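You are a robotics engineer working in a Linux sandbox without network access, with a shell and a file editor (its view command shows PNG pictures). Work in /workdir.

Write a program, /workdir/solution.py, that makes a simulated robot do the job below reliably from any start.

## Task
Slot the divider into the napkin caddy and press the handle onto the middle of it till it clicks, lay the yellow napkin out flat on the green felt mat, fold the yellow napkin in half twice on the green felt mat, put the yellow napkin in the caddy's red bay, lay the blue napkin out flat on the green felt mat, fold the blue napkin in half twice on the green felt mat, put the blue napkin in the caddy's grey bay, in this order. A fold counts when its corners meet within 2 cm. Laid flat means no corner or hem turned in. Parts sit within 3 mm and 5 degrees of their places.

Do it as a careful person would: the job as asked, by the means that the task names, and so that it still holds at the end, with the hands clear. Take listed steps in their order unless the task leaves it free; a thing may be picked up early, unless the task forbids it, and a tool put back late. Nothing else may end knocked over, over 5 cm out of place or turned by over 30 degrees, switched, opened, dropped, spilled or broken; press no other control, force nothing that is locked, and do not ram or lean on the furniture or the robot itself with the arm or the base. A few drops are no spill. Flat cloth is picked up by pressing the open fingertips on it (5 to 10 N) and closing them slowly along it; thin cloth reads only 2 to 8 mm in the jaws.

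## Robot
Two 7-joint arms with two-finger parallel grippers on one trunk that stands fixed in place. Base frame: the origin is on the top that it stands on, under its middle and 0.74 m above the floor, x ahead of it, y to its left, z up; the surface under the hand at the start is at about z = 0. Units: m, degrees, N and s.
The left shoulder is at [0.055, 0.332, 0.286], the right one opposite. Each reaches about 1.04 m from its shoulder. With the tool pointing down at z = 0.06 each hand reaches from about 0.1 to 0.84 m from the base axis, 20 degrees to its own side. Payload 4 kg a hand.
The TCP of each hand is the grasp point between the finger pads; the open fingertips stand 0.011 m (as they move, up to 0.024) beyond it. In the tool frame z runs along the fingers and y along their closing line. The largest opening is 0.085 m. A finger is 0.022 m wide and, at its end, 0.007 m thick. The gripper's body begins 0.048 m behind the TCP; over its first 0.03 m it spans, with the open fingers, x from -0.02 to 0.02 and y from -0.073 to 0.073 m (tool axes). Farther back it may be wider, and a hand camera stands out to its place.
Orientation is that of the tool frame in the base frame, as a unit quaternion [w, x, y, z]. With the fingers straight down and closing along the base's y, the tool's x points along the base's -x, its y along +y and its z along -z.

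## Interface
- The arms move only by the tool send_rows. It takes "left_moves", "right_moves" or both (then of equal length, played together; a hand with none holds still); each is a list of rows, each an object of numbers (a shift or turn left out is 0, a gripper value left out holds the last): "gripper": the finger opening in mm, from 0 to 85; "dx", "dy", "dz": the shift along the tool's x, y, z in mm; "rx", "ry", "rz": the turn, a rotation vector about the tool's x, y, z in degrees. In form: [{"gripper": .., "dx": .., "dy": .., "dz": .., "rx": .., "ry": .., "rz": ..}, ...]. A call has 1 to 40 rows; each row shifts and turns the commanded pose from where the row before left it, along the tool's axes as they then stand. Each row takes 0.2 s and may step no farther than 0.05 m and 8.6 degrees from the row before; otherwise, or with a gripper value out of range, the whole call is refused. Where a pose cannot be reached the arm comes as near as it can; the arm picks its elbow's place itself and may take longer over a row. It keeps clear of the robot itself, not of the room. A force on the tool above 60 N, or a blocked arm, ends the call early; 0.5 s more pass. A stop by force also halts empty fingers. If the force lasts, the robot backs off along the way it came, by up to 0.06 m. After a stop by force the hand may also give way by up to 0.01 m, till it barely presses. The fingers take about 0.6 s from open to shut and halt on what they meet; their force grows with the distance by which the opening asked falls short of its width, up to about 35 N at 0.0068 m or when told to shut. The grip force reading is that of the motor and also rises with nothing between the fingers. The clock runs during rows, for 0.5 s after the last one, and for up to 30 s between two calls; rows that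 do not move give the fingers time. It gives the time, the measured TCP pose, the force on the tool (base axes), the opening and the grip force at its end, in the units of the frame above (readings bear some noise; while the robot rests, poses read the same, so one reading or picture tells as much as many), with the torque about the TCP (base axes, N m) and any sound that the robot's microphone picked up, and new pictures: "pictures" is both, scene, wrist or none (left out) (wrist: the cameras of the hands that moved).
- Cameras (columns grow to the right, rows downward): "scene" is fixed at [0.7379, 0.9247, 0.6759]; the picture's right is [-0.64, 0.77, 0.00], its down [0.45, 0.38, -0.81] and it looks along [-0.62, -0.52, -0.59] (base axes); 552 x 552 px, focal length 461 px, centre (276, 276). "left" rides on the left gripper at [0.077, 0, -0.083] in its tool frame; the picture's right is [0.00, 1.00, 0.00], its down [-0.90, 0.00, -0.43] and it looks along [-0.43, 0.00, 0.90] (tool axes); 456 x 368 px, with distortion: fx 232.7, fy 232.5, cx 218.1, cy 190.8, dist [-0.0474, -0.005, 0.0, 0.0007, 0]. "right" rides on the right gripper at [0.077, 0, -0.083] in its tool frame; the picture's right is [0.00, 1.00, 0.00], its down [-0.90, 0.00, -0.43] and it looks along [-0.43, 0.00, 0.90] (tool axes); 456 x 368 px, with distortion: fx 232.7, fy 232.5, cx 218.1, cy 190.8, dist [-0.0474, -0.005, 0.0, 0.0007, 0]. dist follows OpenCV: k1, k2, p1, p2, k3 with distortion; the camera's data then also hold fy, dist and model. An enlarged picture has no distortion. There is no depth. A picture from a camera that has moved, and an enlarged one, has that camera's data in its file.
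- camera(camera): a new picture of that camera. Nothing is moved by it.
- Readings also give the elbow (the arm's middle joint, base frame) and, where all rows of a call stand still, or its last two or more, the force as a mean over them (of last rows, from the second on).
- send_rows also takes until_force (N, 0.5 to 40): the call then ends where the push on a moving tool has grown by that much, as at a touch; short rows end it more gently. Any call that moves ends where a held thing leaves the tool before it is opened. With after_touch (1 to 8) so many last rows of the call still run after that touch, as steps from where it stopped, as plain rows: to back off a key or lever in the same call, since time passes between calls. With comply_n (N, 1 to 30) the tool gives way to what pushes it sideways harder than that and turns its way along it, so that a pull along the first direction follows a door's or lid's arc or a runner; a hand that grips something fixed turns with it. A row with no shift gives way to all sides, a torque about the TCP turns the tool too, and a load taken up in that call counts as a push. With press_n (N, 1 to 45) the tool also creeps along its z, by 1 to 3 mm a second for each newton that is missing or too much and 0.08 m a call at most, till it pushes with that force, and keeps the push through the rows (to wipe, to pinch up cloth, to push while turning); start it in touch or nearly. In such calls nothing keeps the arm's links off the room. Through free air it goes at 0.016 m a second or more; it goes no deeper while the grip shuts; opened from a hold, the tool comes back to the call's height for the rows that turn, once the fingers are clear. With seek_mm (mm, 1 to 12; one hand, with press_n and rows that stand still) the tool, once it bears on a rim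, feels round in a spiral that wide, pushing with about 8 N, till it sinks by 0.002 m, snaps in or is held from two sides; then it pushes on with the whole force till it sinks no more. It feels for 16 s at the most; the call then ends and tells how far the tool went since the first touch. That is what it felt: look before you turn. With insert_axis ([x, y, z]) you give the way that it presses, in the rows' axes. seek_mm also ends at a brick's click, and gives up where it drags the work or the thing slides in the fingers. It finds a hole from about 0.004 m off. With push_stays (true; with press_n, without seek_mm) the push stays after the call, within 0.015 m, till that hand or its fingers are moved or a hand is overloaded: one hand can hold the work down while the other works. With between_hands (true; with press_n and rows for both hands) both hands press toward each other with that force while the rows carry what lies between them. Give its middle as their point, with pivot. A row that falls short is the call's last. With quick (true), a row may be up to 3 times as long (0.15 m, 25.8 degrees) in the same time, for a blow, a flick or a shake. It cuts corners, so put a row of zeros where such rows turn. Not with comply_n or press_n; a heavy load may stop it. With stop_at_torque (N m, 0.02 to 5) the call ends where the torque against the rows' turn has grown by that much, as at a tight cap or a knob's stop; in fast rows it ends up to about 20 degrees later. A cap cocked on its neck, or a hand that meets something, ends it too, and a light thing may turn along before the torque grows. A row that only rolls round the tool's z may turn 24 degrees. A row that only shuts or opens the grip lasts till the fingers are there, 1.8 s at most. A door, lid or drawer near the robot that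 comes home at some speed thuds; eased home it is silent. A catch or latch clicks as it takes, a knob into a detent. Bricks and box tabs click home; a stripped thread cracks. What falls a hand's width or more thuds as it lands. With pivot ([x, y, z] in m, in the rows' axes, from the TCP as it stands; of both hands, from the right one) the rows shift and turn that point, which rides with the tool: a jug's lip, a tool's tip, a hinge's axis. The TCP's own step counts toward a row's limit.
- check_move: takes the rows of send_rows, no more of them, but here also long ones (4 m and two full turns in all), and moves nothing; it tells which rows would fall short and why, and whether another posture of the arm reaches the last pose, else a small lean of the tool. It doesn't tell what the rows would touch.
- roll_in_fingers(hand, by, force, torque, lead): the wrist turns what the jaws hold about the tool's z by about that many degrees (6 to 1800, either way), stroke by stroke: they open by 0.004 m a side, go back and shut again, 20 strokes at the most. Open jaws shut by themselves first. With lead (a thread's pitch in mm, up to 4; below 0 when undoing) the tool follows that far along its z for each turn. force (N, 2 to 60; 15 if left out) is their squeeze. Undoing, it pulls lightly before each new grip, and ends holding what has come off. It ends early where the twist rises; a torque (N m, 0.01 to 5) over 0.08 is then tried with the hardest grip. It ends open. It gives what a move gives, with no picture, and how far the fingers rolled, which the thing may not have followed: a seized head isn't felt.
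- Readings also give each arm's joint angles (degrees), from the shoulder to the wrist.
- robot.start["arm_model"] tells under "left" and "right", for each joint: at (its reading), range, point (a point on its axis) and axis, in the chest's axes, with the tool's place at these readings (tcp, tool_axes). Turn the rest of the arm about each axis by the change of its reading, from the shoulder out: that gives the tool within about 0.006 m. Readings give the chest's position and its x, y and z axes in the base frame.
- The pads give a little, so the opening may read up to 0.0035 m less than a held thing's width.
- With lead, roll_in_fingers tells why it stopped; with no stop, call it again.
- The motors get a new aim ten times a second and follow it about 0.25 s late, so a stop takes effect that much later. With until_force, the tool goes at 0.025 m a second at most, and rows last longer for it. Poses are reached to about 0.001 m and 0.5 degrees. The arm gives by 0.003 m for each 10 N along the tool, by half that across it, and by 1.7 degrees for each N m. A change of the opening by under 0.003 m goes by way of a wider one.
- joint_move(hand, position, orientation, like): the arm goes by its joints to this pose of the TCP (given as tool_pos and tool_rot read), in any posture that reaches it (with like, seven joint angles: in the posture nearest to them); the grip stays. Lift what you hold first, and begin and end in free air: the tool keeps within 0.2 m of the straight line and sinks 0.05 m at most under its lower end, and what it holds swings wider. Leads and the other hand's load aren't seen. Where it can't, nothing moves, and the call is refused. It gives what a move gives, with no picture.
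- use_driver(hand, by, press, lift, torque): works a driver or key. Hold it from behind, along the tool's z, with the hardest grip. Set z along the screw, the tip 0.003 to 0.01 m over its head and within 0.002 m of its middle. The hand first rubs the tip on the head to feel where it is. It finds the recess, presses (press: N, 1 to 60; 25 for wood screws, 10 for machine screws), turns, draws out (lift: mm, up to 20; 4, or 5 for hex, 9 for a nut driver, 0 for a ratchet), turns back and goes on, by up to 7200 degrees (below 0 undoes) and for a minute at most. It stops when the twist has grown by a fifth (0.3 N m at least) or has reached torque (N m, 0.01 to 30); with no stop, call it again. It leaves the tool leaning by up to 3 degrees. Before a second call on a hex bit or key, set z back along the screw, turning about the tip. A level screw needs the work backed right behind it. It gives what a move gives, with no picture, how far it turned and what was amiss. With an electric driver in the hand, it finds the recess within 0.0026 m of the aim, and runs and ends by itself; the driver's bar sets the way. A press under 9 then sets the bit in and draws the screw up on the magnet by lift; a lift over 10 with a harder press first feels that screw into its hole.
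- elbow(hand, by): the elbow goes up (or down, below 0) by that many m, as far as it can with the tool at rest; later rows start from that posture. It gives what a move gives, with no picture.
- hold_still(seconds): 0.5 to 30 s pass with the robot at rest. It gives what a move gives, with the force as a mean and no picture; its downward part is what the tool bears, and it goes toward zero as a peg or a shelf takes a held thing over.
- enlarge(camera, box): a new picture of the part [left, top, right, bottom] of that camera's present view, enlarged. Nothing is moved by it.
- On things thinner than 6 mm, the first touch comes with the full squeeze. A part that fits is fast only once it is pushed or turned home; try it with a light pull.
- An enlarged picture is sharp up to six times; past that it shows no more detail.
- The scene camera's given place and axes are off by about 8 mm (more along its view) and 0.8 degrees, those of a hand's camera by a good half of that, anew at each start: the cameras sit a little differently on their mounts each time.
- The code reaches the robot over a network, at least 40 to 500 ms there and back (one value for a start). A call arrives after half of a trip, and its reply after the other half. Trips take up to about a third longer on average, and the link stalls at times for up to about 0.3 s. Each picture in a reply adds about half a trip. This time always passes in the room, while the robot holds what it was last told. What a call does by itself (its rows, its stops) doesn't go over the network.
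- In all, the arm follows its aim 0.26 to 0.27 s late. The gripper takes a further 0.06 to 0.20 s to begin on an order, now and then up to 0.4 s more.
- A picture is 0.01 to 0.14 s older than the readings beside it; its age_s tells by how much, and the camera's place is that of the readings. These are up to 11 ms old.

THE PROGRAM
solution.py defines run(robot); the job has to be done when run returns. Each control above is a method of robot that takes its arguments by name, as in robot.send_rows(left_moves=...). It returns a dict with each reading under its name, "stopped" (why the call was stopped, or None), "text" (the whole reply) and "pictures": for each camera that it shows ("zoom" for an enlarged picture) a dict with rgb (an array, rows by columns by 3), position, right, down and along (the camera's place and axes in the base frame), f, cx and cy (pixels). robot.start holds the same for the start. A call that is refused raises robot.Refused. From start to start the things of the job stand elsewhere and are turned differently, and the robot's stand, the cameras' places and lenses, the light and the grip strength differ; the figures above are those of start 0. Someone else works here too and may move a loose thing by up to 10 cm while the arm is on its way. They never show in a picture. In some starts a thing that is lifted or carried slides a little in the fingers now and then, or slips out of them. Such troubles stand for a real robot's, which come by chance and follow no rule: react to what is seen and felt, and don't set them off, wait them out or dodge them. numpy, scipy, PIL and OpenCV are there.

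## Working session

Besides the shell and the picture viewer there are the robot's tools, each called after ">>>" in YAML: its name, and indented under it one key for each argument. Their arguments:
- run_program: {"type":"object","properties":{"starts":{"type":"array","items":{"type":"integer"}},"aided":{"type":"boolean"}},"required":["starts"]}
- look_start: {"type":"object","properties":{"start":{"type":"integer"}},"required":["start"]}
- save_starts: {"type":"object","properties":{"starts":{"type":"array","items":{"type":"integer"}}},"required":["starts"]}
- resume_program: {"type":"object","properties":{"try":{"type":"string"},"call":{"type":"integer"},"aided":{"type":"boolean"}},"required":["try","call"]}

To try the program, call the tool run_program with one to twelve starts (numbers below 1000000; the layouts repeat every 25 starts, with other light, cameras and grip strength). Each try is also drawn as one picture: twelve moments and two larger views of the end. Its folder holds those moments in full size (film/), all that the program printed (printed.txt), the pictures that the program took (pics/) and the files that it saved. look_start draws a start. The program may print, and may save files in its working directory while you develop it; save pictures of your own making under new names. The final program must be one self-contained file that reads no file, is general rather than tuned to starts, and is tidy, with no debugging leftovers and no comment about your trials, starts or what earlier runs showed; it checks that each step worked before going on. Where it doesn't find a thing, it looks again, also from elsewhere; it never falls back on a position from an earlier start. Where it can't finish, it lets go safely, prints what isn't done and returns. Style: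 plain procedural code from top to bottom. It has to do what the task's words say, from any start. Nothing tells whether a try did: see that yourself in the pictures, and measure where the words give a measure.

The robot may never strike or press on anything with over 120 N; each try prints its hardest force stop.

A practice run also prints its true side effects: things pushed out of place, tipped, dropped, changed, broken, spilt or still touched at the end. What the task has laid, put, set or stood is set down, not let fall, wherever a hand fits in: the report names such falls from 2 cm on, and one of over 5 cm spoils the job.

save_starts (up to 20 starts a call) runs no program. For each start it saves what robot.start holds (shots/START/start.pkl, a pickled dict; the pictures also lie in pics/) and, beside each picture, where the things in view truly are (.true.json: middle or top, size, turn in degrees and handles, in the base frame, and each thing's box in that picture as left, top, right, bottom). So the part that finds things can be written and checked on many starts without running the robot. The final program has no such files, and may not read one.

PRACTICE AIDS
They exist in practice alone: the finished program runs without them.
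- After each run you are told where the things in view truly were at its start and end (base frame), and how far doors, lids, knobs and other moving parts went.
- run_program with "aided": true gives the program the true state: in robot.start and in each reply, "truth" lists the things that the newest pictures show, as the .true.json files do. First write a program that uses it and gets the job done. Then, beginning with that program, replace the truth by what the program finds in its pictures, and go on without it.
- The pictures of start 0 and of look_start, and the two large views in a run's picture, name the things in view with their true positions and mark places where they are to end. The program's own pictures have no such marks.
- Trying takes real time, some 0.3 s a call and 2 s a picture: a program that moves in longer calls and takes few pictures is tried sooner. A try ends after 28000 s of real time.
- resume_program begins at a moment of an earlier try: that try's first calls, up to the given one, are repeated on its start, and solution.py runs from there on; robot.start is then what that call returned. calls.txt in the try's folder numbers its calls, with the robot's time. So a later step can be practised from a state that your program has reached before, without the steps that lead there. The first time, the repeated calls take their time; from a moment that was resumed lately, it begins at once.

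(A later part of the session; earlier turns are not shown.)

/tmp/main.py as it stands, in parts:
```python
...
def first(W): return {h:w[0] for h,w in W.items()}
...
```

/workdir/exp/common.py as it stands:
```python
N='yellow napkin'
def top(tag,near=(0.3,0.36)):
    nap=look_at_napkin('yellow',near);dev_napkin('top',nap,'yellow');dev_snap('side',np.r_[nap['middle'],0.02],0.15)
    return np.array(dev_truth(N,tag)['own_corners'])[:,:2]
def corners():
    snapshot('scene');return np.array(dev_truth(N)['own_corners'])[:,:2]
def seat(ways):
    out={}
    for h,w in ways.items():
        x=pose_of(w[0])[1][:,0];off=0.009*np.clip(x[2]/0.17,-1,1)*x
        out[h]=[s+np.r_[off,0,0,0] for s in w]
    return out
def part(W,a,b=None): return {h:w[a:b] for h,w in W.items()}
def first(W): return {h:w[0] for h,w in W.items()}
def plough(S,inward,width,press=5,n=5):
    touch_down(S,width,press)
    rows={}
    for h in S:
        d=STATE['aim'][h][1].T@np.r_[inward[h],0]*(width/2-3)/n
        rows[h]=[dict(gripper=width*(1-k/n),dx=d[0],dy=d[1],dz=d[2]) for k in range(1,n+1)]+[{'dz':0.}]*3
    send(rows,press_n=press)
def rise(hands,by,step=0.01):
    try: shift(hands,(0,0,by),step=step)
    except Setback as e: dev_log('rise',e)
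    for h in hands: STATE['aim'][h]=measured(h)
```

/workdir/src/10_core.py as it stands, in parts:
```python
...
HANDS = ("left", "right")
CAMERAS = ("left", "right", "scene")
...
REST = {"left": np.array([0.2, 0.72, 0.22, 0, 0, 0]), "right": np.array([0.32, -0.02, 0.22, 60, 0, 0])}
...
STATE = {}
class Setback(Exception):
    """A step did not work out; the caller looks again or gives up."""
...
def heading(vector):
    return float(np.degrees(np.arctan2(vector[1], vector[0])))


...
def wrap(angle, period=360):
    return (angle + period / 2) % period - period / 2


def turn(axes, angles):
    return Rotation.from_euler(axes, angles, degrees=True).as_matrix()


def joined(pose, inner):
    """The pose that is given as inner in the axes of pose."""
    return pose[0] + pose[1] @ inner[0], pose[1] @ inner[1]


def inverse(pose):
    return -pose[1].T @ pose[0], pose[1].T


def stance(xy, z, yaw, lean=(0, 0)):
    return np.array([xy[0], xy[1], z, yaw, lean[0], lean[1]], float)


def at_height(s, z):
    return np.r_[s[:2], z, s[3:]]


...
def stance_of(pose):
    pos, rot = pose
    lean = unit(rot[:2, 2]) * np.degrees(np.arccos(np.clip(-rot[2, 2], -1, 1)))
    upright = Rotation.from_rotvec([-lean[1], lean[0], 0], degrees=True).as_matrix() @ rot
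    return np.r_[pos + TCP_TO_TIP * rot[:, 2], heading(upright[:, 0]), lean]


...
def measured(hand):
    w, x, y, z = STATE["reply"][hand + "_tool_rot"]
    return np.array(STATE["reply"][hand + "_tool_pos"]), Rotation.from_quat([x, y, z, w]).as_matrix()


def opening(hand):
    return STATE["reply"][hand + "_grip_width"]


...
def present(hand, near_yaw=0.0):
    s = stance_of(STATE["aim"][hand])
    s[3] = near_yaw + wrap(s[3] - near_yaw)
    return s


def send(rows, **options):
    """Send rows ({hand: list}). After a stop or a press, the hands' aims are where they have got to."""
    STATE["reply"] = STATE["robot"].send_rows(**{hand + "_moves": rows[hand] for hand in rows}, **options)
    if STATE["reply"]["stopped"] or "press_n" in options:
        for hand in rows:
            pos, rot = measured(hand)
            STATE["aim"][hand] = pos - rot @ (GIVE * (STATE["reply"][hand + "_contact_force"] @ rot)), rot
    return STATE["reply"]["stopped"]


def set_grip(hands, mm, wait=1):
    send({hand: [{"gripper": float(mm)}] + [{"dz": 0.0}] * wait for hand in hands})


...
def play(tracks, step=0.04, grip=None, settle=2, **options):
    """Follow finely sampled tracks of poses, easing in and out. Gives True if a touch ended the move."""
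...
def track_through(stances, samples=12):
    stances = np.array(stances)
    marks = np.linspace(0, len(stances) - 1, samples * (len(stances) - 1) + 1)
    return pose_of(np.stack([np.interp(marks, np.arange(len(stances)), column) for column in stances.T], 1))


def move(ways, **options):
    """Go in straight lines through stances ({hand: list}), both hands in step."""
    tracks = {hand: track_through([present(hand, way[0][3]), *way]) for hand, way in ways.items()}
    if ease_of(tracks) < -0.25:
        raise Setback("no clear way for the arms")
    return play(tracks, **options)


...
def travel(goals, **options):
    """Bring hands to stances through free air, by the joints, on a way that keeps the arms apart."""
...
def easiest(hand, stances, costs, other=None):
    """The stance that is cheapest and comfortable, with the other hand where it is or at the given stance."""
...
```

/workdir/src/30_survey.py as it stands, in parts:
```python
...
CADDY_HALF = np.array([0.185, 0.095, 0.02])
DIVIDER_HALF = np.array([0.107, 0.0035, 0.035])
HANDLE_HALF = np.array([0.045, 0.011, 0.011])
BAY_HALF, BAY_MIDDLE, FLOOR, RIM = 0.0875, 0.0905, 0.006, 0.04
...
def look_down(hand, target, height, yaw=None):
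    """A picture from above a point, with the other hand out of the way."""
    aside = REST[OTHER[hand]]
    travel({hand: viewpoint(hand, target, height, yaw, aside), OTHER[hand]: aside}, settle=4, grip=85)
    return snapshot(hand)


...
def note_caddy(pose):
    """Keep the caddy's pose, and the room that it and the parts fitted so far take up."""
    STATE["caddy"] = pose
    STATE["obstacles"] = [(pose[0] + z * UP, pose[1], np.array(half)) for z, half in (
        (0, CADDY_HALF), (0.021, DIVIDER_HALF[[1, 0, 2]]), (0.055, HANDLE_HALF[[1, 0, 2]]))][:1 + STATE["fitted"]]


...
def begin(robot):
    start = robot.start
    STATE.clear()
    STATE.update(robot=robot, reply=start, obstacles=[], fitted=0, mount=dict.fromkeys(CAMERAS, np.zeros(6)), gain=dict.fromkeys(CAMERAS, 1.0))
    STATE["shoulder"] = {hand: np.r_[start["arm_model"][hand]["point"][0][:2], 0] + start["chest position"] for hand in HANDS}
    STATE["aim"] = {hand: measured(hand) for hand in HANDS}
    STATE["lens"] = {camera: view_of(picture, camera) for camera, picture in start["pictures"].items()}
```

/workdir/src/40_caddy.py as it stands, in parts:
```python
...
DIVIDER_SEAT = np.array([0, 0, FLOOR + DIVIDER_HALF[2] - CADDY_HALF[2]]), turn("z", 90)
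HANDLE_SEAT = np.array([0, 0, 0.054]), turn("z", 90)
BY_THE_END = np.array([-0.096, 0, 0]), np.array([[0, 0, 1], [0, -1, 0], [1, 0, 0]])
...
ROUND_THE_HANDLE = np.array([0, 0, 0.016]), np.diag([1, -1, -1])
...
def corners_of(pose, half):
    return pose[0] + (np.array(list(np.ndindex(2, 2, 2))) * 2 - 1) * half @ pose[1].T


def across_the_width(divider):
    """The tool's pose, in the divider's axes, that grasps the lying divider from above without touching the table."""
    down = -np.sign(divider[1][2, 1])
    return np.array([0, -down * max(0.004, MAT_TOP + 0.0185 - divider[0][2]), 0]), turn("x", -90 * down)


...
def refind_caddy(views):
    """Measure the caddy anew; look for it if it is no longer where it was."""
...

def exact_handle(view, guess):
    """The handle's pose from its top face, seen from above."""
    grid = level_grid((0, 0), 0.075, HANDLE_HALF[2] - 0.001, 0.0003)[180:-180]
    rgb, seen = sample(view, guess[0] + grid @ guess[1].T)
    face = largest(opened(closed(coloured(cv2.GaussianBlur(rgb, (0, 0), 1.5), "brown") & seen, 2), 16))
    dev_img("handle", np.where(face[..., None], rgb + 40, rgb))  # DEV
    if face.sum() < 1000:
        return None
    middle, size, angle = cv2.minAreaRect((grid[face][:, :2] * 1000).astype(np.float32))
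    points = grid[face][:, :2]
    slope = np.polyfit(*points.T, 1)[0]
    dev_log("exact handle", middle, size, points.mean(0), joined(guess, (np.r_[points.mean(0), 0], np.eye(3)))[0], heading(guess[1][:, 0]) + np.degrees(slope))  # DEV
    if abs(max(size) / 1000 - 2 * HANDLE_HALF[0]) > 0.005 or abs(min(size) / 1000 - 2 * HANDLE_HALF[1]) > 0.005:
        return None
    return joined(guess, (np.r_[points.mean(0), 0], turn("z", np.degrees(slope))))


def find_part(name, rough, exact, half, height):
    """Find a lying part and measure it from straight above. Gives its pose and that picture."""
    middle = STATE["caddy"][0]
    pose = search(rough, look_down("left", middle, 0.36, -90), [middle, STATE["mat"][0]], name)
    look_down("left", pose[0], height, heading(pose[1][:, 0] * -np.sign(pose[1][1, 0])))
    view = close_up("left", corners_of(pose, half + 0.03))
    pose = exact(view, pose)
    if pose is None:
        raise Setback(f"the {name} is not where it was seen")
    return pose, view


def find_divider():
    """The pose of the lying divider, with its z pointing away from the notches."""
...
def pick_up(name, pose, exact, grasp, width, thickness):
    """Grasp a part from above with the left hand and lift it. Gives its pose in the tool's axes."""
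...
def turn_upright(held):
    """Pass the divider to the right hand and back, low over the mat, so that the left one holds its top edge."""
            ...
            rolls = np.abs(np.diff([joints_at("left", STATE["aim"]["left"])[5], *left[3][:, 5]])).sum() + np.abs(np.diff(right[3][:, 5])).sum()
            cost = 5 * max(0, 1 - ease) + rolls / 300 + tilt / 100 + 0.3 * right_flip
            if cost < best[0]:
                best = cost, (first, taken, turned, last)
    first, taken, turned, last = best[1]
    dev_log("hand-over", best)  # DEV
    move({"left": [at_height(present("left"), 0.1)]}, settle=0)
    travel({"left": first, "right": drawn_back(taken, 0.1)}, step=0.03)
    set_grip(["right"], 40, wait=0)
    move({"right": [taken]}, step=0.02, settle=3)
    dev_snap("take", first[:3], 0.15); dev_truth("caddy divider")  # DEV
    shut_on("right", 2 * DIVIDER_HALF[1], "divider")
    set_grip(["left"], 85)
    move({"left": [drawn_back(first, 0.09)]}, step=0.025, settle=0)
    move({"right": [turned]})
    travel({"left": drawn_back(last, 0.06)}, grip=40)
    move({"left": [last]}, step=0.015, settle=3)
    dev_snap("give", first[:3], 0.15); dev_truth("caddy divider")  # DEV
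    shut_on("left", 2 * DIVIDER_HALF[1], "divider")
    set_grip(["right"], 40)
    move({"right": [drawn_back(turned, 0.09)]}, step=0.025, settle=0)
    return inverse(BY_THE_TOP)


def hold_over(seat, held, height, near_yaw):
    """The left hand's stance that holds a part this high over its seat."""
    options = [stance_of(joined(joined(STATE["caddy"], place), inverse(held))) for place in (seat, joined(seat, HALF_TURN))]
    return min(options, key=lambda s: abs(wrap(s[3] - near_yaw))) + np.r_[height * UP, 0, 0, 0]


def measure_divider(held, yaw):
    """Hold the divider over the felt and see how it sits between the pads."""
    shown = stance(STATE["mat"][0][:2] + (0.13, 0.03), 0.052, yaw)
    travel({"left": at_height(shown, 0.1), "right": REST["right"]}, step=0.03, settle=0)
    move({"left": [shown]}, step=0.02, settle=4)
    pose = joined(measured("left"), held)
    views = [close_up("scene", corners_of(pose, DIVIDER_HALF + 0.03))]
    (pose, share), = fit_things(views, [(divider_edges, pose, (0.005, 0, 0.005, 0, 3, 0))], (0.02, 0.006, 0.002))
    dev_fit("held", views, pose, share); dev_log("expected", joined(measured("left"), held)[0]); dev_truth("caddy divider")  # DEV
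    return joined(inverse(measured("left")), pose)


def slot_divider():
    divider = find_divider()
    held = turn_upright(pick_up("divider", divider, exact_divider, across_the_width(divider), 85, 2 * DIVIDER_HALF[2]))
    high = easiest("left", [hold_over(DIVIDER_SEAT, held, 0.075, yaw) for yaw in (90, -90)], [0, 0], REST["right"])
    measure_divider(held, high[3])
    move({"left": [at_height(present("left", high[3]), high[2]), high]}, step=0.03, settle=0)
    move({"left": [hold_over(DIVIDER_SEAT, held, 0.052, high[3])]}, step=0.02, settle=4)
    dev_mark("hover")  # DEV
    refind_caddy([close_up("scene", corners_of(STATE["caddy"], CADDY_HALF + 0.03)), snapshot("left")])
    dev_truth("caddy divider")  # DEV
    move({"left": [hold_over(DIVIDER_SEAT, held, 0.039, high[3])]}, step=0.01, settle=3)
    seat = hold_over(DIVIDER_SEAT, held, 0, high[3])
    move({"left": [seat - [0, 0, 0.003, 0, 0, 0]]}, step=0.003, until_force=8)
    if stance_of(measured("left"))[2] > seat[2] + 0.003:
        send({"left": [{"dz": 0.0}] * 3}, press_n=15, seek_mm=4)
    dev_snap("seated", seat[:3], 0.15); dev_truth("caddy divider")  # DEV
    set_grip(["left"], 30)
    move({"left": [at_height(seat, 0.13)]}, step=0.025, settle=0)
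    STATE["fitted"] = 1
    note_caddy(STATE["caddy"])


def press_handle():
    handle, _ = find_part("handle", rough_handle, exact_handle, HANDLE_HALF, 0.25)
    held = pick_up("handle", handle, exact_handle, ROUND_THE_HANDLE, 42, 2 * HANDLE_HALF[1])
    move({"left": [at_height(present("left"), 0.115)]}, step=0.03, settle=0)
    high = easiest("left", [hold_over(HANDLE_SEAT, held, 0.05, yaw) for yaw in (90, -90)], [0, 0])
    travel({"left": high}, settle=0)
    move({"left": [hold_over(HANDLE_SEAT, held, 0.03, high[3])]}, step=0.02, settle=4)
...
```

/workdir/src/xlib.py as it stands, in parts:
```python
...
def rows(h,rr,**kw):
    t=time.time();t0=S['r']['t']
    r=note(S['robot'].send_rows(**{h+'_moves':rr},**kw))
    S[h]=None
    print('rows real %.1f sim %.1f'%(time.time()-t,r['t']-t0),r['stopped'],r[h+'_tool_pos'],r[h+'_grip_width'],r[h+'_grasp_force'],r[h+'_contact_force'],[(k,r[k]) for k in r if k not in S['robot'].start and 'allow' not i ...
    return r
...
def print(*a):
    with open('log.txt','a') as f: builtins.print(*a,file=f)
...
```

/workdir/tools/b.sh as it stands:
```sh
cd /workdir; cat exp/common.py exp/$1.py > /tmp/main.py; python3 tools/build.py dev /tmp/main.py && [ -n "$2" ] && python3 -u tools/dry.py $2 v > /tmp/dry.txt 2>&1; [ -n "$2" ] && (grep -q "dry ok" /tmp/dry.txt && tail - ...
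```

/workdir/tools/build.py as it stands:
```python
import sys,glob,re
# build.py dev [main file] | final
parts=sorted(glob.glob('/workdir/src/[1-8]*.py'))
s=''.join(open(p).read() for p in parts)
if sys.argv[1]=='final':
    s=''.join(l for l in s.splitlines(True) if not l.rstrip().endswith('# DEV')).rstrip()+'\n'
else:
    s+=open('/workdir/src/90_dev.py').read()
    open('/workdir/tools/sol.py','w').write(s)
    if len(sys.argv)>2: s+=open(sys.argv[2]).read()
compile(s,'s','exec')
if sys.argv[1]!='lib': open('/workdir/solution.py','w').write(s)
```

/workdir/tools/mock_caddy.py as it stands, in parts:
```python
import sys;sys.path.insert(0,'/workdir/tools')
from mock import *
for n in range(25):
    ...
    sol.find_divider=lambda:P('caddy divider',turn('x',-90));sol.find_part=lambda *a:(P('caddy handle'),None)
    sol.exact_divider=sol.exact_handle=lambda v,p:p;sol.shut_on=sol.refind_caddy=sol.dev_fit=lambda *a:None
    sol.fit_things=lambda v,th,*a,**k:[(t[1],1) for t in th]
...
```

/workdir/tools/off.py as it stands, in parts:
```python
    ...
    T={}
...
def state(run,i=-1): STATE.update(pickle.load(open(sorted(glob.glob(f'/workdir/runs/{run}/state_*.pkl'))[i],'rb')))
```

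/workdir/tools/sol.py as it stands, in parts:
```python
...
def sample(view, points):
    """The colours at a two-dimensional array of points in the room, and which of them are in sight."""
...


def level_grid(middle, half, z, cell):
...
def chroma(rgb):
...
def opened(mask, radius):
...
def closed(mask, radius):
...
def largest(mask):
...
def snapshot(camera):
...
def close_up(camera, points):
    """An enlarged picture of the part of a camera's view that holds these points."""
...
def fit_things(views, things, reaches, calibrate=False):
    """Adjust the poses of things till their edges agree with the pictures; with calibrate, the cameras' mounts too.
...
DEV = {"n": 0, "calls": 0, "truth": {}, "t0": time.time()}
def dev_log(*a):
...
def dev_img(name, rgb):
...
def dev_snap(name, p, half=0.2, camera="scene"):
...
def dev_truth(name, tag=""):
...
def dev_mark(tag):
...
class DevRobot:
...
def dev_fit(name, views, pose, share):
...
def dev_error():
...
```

```bash
cd /workdir && python3 - <<'E'
import re
p='src/40_caddy.py';s=open(p).read()
s=s.replace("np.array([0, 0, 0.054]), turn","np.array([0, 0, 0.057]), turn")
a=s.index('def exact_handle');b=s.index('def find_part')
s=s[:a]+'''def exact_handle(view, guess):
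    """The handle's pose from its silhouette against what it lies on, seen from above."""
    grid = level_grid((0, 0), 0.06, HANDLE_HALF[2] - 0.001, 0.0003)[120:-120]
    rgb, seen = sample(view, guess[0] + grid @ guess[1].T)
    hue = sum(chroma(cv2.GaussianBlur(rgb, (0, 0), 2)))
    middle, around = (np.abs(grid[..., :2]) < HANDLE_HALF[:2] - 0.003).all(-1), np.abs(grid[..., 1]) > 0.017
    if abs(np.median(hue[middle]) - np.median(hue[around & seen])) < 0.3:
        hue = np.subtract(*chroma(cv2.GaussianBlur(rgb, (0, 0), 2)))
    alike = np.abs(hue - np.median(hue[middle])) < np.abs(hue - np.median(hue[around & seen]))
    points = grid[largest(opened(closed(alike & seen, 2), 16))][:, :2]
    dev_img("handle", np.where(alike[..., None], rgb + 40, rgb))  # DEV
    if len(points) < 1000:
        return None
    eye = (view["pos"] - guess[0]) @ guess[1]
    sides = (eye[:2] - np.clip(eye[:2], -HANDLE_HALF[:2], HANDLE_HALF[:2])) * 2 * HANDLE_HALF[2] / (eye[2] + HANDLE_HALF[2])
    slope = np.polyfit(*points.T, 1)[0]
    size = np.sqrt(12) * (points @ turn("z", np.degrees(slope))[:2, :2]).std(0) - np.abs(sides)
    pose = joined(guess, (np.r_[points.mean(0) - sides / 2, 0], turn("z", np.degrees(slope))))
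    dev_log("exact handle", size, sides, pose[0], heading(pose[1][:, 0]))  # DEV
    return pose if np.abs(size - 2 * HANDLE_HALF[:2]).max() < 0.006 else None


'''+s[b:]
s=s.replace('''    set_grip(["right"], 40, wait=0)
''','''    set_grip(["right"], 55, wait=0)
''')
s=s.replace('''    dev_snap("take", first[:3], 0.15); dev_truth("caddy divider")  # DEV
''','').replace('''    dev_snap("give", first[:3], 0.15); dev_truth("caddy divider")  # DEV
''','')
a=s.index('def measure_divider')
s=s[:a]+'''def measure_divider(held, yaw):
    """Hold the divider over the felt and see how it sits between the pads."""
    shown = stance(STATE["mat"][0][:2] + (0.13, 0.03), 0.06, yaw)
    travel({"left": at_height(shown, 0.1), "right": REST["right"]}, step=0.03, settle=0)
    move({"left": [shown]}, step=0.02, settle=4)
    pose = joined(measured("left"), held)
    views = [close_up("scene", corners_of(pose, DIVIDER_HALF + 0.03))]
    (pose, share), = fit_things(views, [(divider_edges, pose, (0.005, 0.0005, 0.005, 0, 3, 0))], (0.02, 0.006, 0.002))
    dev_fit("held", views, pose, share); dev_log("expected", joined(measured("left"), held)[0]); dev_truth("caddy divider")  # DEV
    place, axes = joined(inverse(measured("left")), pose)
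    return (place * [1, 0, 1], axes) if share > 0.3 else held


def hover(seat, held, height, yaw):
    """Hold a part over its seat, and make sure that the caddy is still where it was."""
    for _ in range(2):
        over, before = hold_over(seat, held, height, yaw), STATE["caddy"][0]
        move({"left": [at_height(present("left", over[3]), over[2] + 0.012), over + [0, 0, 0.012, 0, 0, 0], over]}, step=0.03, settle=4)
        refind_caddy([close_up("scene", corners_of(STATE["caddy"], CADDY_HALF + 0.03)), snapshot("left")])
        if np.linalg.norm(STATE["caddy"][0] - before) < 0.004:
            return
    raise Setback("the caddy does not stay in place")


def slot_divider():
    """Pick up the divider, turn it upright and lower it into the caddy's slots."""
    divider = find_divider()
    held = turn_upright(pick_up("divider", divider, exact_divider, across_the_width(divider), 85, 2 * DIVIDER_HALF[2]))
    yaw = easiest("left", [hold_over(DIVIDER_SEAT, held, 0.06, yaw) for yaw in (90, -90)], [0, 0], REST["right"])[3]
    for _ in range(3):
        held = measure_divider(held, yaw)
        hover(DIVIDER_SEAT, held, 0.052, yaw)
        seat = hold_over(DIVIDER_SEAT, held, 0, yaw)
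        move({"left": [at_height(seat, seat[2] + 0.039)]}, step=0.01, settle=3)
        move({"left": [at_height(seat, seat[2] - 0.003)]}, step=0.003, until_force=8)
        if stance_of(measured("left"))[2] > seat[2] + 0.003:
            send({"left": [{"dz": 0.0}] * 3}, press_n=15, seek_mm=5)
        seated = joined(STATE["caddy"], DIVIDER_SEAT)
        views = [close_up("scene", corners_of(seated, DIVIDER_HALF + 0.03))]
        (pose, share), = fit_things(views, [(divider_edges, seated, (0.003, 0.001, 0.01, 0, 3, 0))], (0.02, 0.006, 0.002))
        dev_fit("seated", views, pose, share); dev_truth("caddy divider"); dev_log("sunk", stance_of(measured("left"))[2] - seat[2])  # DEV
        looks_seated = share > 0.25 and pose[0][2] - seated[0][2] < 0.002 and abs(pose[1][2, 0]) < 0.02
        if looks_seated or stance_of(measured("left"))[2] < seat[2] + 0.003:
            set_grip(["left"], 30)
            move({"left": [at_height(seat, 0.13)]}, step=0.025, settle=0)
            STATE["fitted"] = 1
            return note_caddy(STATE["caddy"])
        move({"left": [at_height(present("left"), 0.13)]}, step=0.01, settle=0)
    raise Setback("the divider does not sink into its slots")


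def press_handle():
    """Set the handle on the divider and press, easing it along the edge till it clicks into the middle."""
    handle, _ = find_part("handle", rough_handle, exact_handle, HANDLE_HALF, 0.25)
    held = pick_up("handle", handle, exact_handle, ROUND_THE_HANDLE, 42, 2 * HANDLE_HALF[1])
    move({"left": [at_height(present("left"), 0.11)]}, step=0.03, settle=0)
    high = easiest("left", [hold_over(HANDLE_SEAT, held, 0.042, yaw) for yaw in (90, -90)], [0, 0])
    if abs(wrap(high[3] - present("left")[3])) > 40:
        travel({"left": at_height(high, 0.12)}, settle=0)
    hover(HANDLE_SEAT, held, 0.03, high[3])
    seat = hold_over(HANDLE_SEAT, held, 0, high[3])
    move({"left": [at_height(seat, seat[2] + 0.02)]}, step=0.01, settle=3)
    STATE["heard"] = ""
    move({"left": [at_height(seat, seat[2] - 0.003)]}, step=0.002, until_force=6)
    if not clicked() and stance_of(measured("left"))[2] > seat[2] + 0.006:
        send({"left": [{"dz": 0.0}] * 3}, press_n=10, seek_mm=3)
    send({"left": [{"dz": 0.0}] * 5}, press_n=11)
    for nudge in np.repeat([1.5, -1.5] * 3, [3, 7, 10, 13, 18, 24]):
        if not clicked():
            send({"left": [{"dx": float(nudge)}] + [{"dz": 0.0}] * 2}, press_n=11)
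    dev_snap("pressed", seat[:3], 0.08); dev_truth("caddy handle")  # DEV
    if not clicked():
        beside = np.r_[(STATE["caddy"][0] + BAY_MIDDLE * STATE["caddy"][1][:, 0])[:2], 0.12, seat[3:]]
        move({"left": [at_height(present("left", seat[3]), 0.12), beside]}, step=0.015)
        raise Setback("the handle does not click")
    set_grip(["left"], 42)
    move({"left": [at_height(present("left"), 0.14)]}, step=0.025, settle=0)
    STATE["fitted"] = 2
    note_caddy(STATE["caddy"])


'''
s=s.replace('''def slot_divider():''','''def clicked():
    return "snap" in STATE["heard"] or "click" in STATE["heard"]


def slot_divider():''')
open(p,'w').write(s)
p='src/10_core.py';s=open(p).read()
s=s.replace('''    if STATE["reply"]["stopped"] or "press_n" in options:
''','''    STATE["heard"] += str(STATE["reply"].get("heard", ""))
    STATE["grip"].update({hand: row["gripper"] for hand in rows for row in rows[hand] if "gripper" in row})
    if STATE["reply"]["stopped"] or "press_n" in options:
''')
open(p,'w').write(s)
p='src/30_survey.py';s=open(p).read()
s=s.replace('''    STATE.update(robot=robot, reply=start, obstacles=[], fitted=0, mount=dict.fromkeys(CAMERAS, np.zeros(6)), gain=dict.fromkeys(CAMERAS, 1.0))
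''','''    STATE.update(robot=robot, reply=start, obstacles=[], fitted=0, heard="", grip=dict.fromkeys(HANDS, 85),
                 mount=dict.fromkeys(CAMERAS, np.zeros(6)), gain=dict.fromkeys(CAMERAS, 1.0))
''')
open(p,'w').write(s)
E
cat > src/80_run.py <<'E'
# ---------------------------------------------------------------- the job

def clear_hands():
    """Set down what the hands hold, let go of it, and lift them."""
    holding = [hand for hand in HANDS if STATE["grip"][hand] == 0 and opening(hand) > 0.0005]
    if holding:
        play({hand: track_through([present(hand), at_height(present(hand), min(0.015, present(hand)[2]))]) for hand in holding},
             step=0.005, until_force=6)
    for hand in holding:
        set_grip([hand], min(85, 1000 * opening(hand) + 25))
    play({hand: track_through([present(hand), at_height(present(hand), max(0.13, present(hand)[2]))]) for hand in HANDS}, step=0.02)


def succeeds(step, *arguments):
    """Try a step a few times, each time from a new look."""
    for _ in range(5):
        try:
            step(*arguments)
            return True
        except (Setback, STATE["robot"].Refused) as setback:
            dev_error()  # DEV
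            print("Setback:", setback)
        try:
            clear_hands()
        except (Setback, STATE["robot"].Refused) as setback:
            dev_error()  # DEV
            print("Setback while letting go:", setback)
    return False


E
cat > exp/c2.py <<'E'
def run(robot):
    robot=DevRobot(robot);begin(robot)
    try:
        succeeds(survey);dev_mark('survey');dev_truth('napkin caddy')
        succeeds(slot_divider);dev_mark('divider');succeeds(press_handle);dev_mark('handle')
        m=STATE['mat'][0][:2]
        for p in ((0.1,-0.22),(-0.13,-0.3)):
            look_down('right',m+p,0.36)
    except Exception: dev_error()
E
python3 tools/build.py lib; cat > /tmp/t.py <<'E'
import sys;sys.path.insert(0,'/workdir/tools')
from off import *
DEV['offline']=2
for r in ('031_start0','031_start9'):
    state(r)
    for v in views(r,'06[58]*'):
        t=v['truth']['caddy handle'];print(t['centre'],t['yaw']);exact_handle(v,(np.array(t['centre'])+[0.001,0.002,0],turn('z',t['yaw']+2)))
E
python3 /tmp/t.py; sed -i 's/sol.shut_on=/sol.clicked=lambda:True;sol.shut_on=/' tools/mock_caddy.py; python3 tools/mock_caddy.py; bash tools/b.sh c2
```

```text
[0.084, 0.666, 0.017] -77.0
exact handle [0.0888 0.0175] [0.     0.0048] [0.0813 0.6643 0.017 ] -77.33298278530715
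[0.234, 0.732, 0.017] 101.0
exact handle [0.0886 0.0217] [ 0.     -0.0001] [0.2334 0.7329 0.017 ] 101.13762907052673
[0.234, 0.732, 0.017] 101.0
exact handle [0.0857 0.0214] [-0.0041  0.    ] [0.2332 0.7338 0.017 ] 101.04659451661566
0 ok 74 0.3 | 1 ok 75 0.3 | 2 ok 76 0.3 | 3 ok 77 0.3 | 4 ok 77 0.3 | 5 ok 76 0.3 | 6 ok 76 0.3 | 7 ok 76 0.3 | 8 ok 76 0.3 | 9 ok 77 0.3 | 10 ok 77 0.3 | 11 ok 77 0.3 | 12 ok 75 0.3 | 13 ok 76 0.3 | 14 ok 76 0.3 | 15 ok 76 0.3 | 16 ok 77 0.3 | 17 ok 76 0.3 | 18 ok 76 0.3 | 19 ok 77 0.3 | 20 ok 76 0.2 | 21 ok 76 0.3 | 22 ok 77 0.3 | 23 ok 77 0.3 | 24 ok 77 0.3 | 
```

```bash
cd /workdir && python3 - <<'E'
p='src/40_caddy.py';s=open(p).read()
a=s.index('    eye = (view["pos"] - guess[0]) @ guess[1]');b=s.index('    slope = np.polyfit')
s=s[:a]+s[b:]
s=s.replace(" - np.abs(sides)","").replace(" - sides / 2","").replace("size, sides,","size,").replace("from its silhouette against","from its top face against")
open(p,'w').write(s)
E
bash tools/b.sh c2; python3 /tmp/t.py
```

```text
[0.084, 0.666, 0.017] -77.0
exact handle [0.0888 0.0222] [0.0836 0.6649 0.017 ] -77.33298278530715
[0.234, 0.732, 0.017] 101.0
exact handle [0.0886 0.0218] [0.2335 0.7329 0.017 ] 101.13762907052673
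[0.234, 0.732, 0.017] 101.0
exact handle [0.0898 0.0214] [0.2337 0.7319 0.017 ] 101.04659451661566
```

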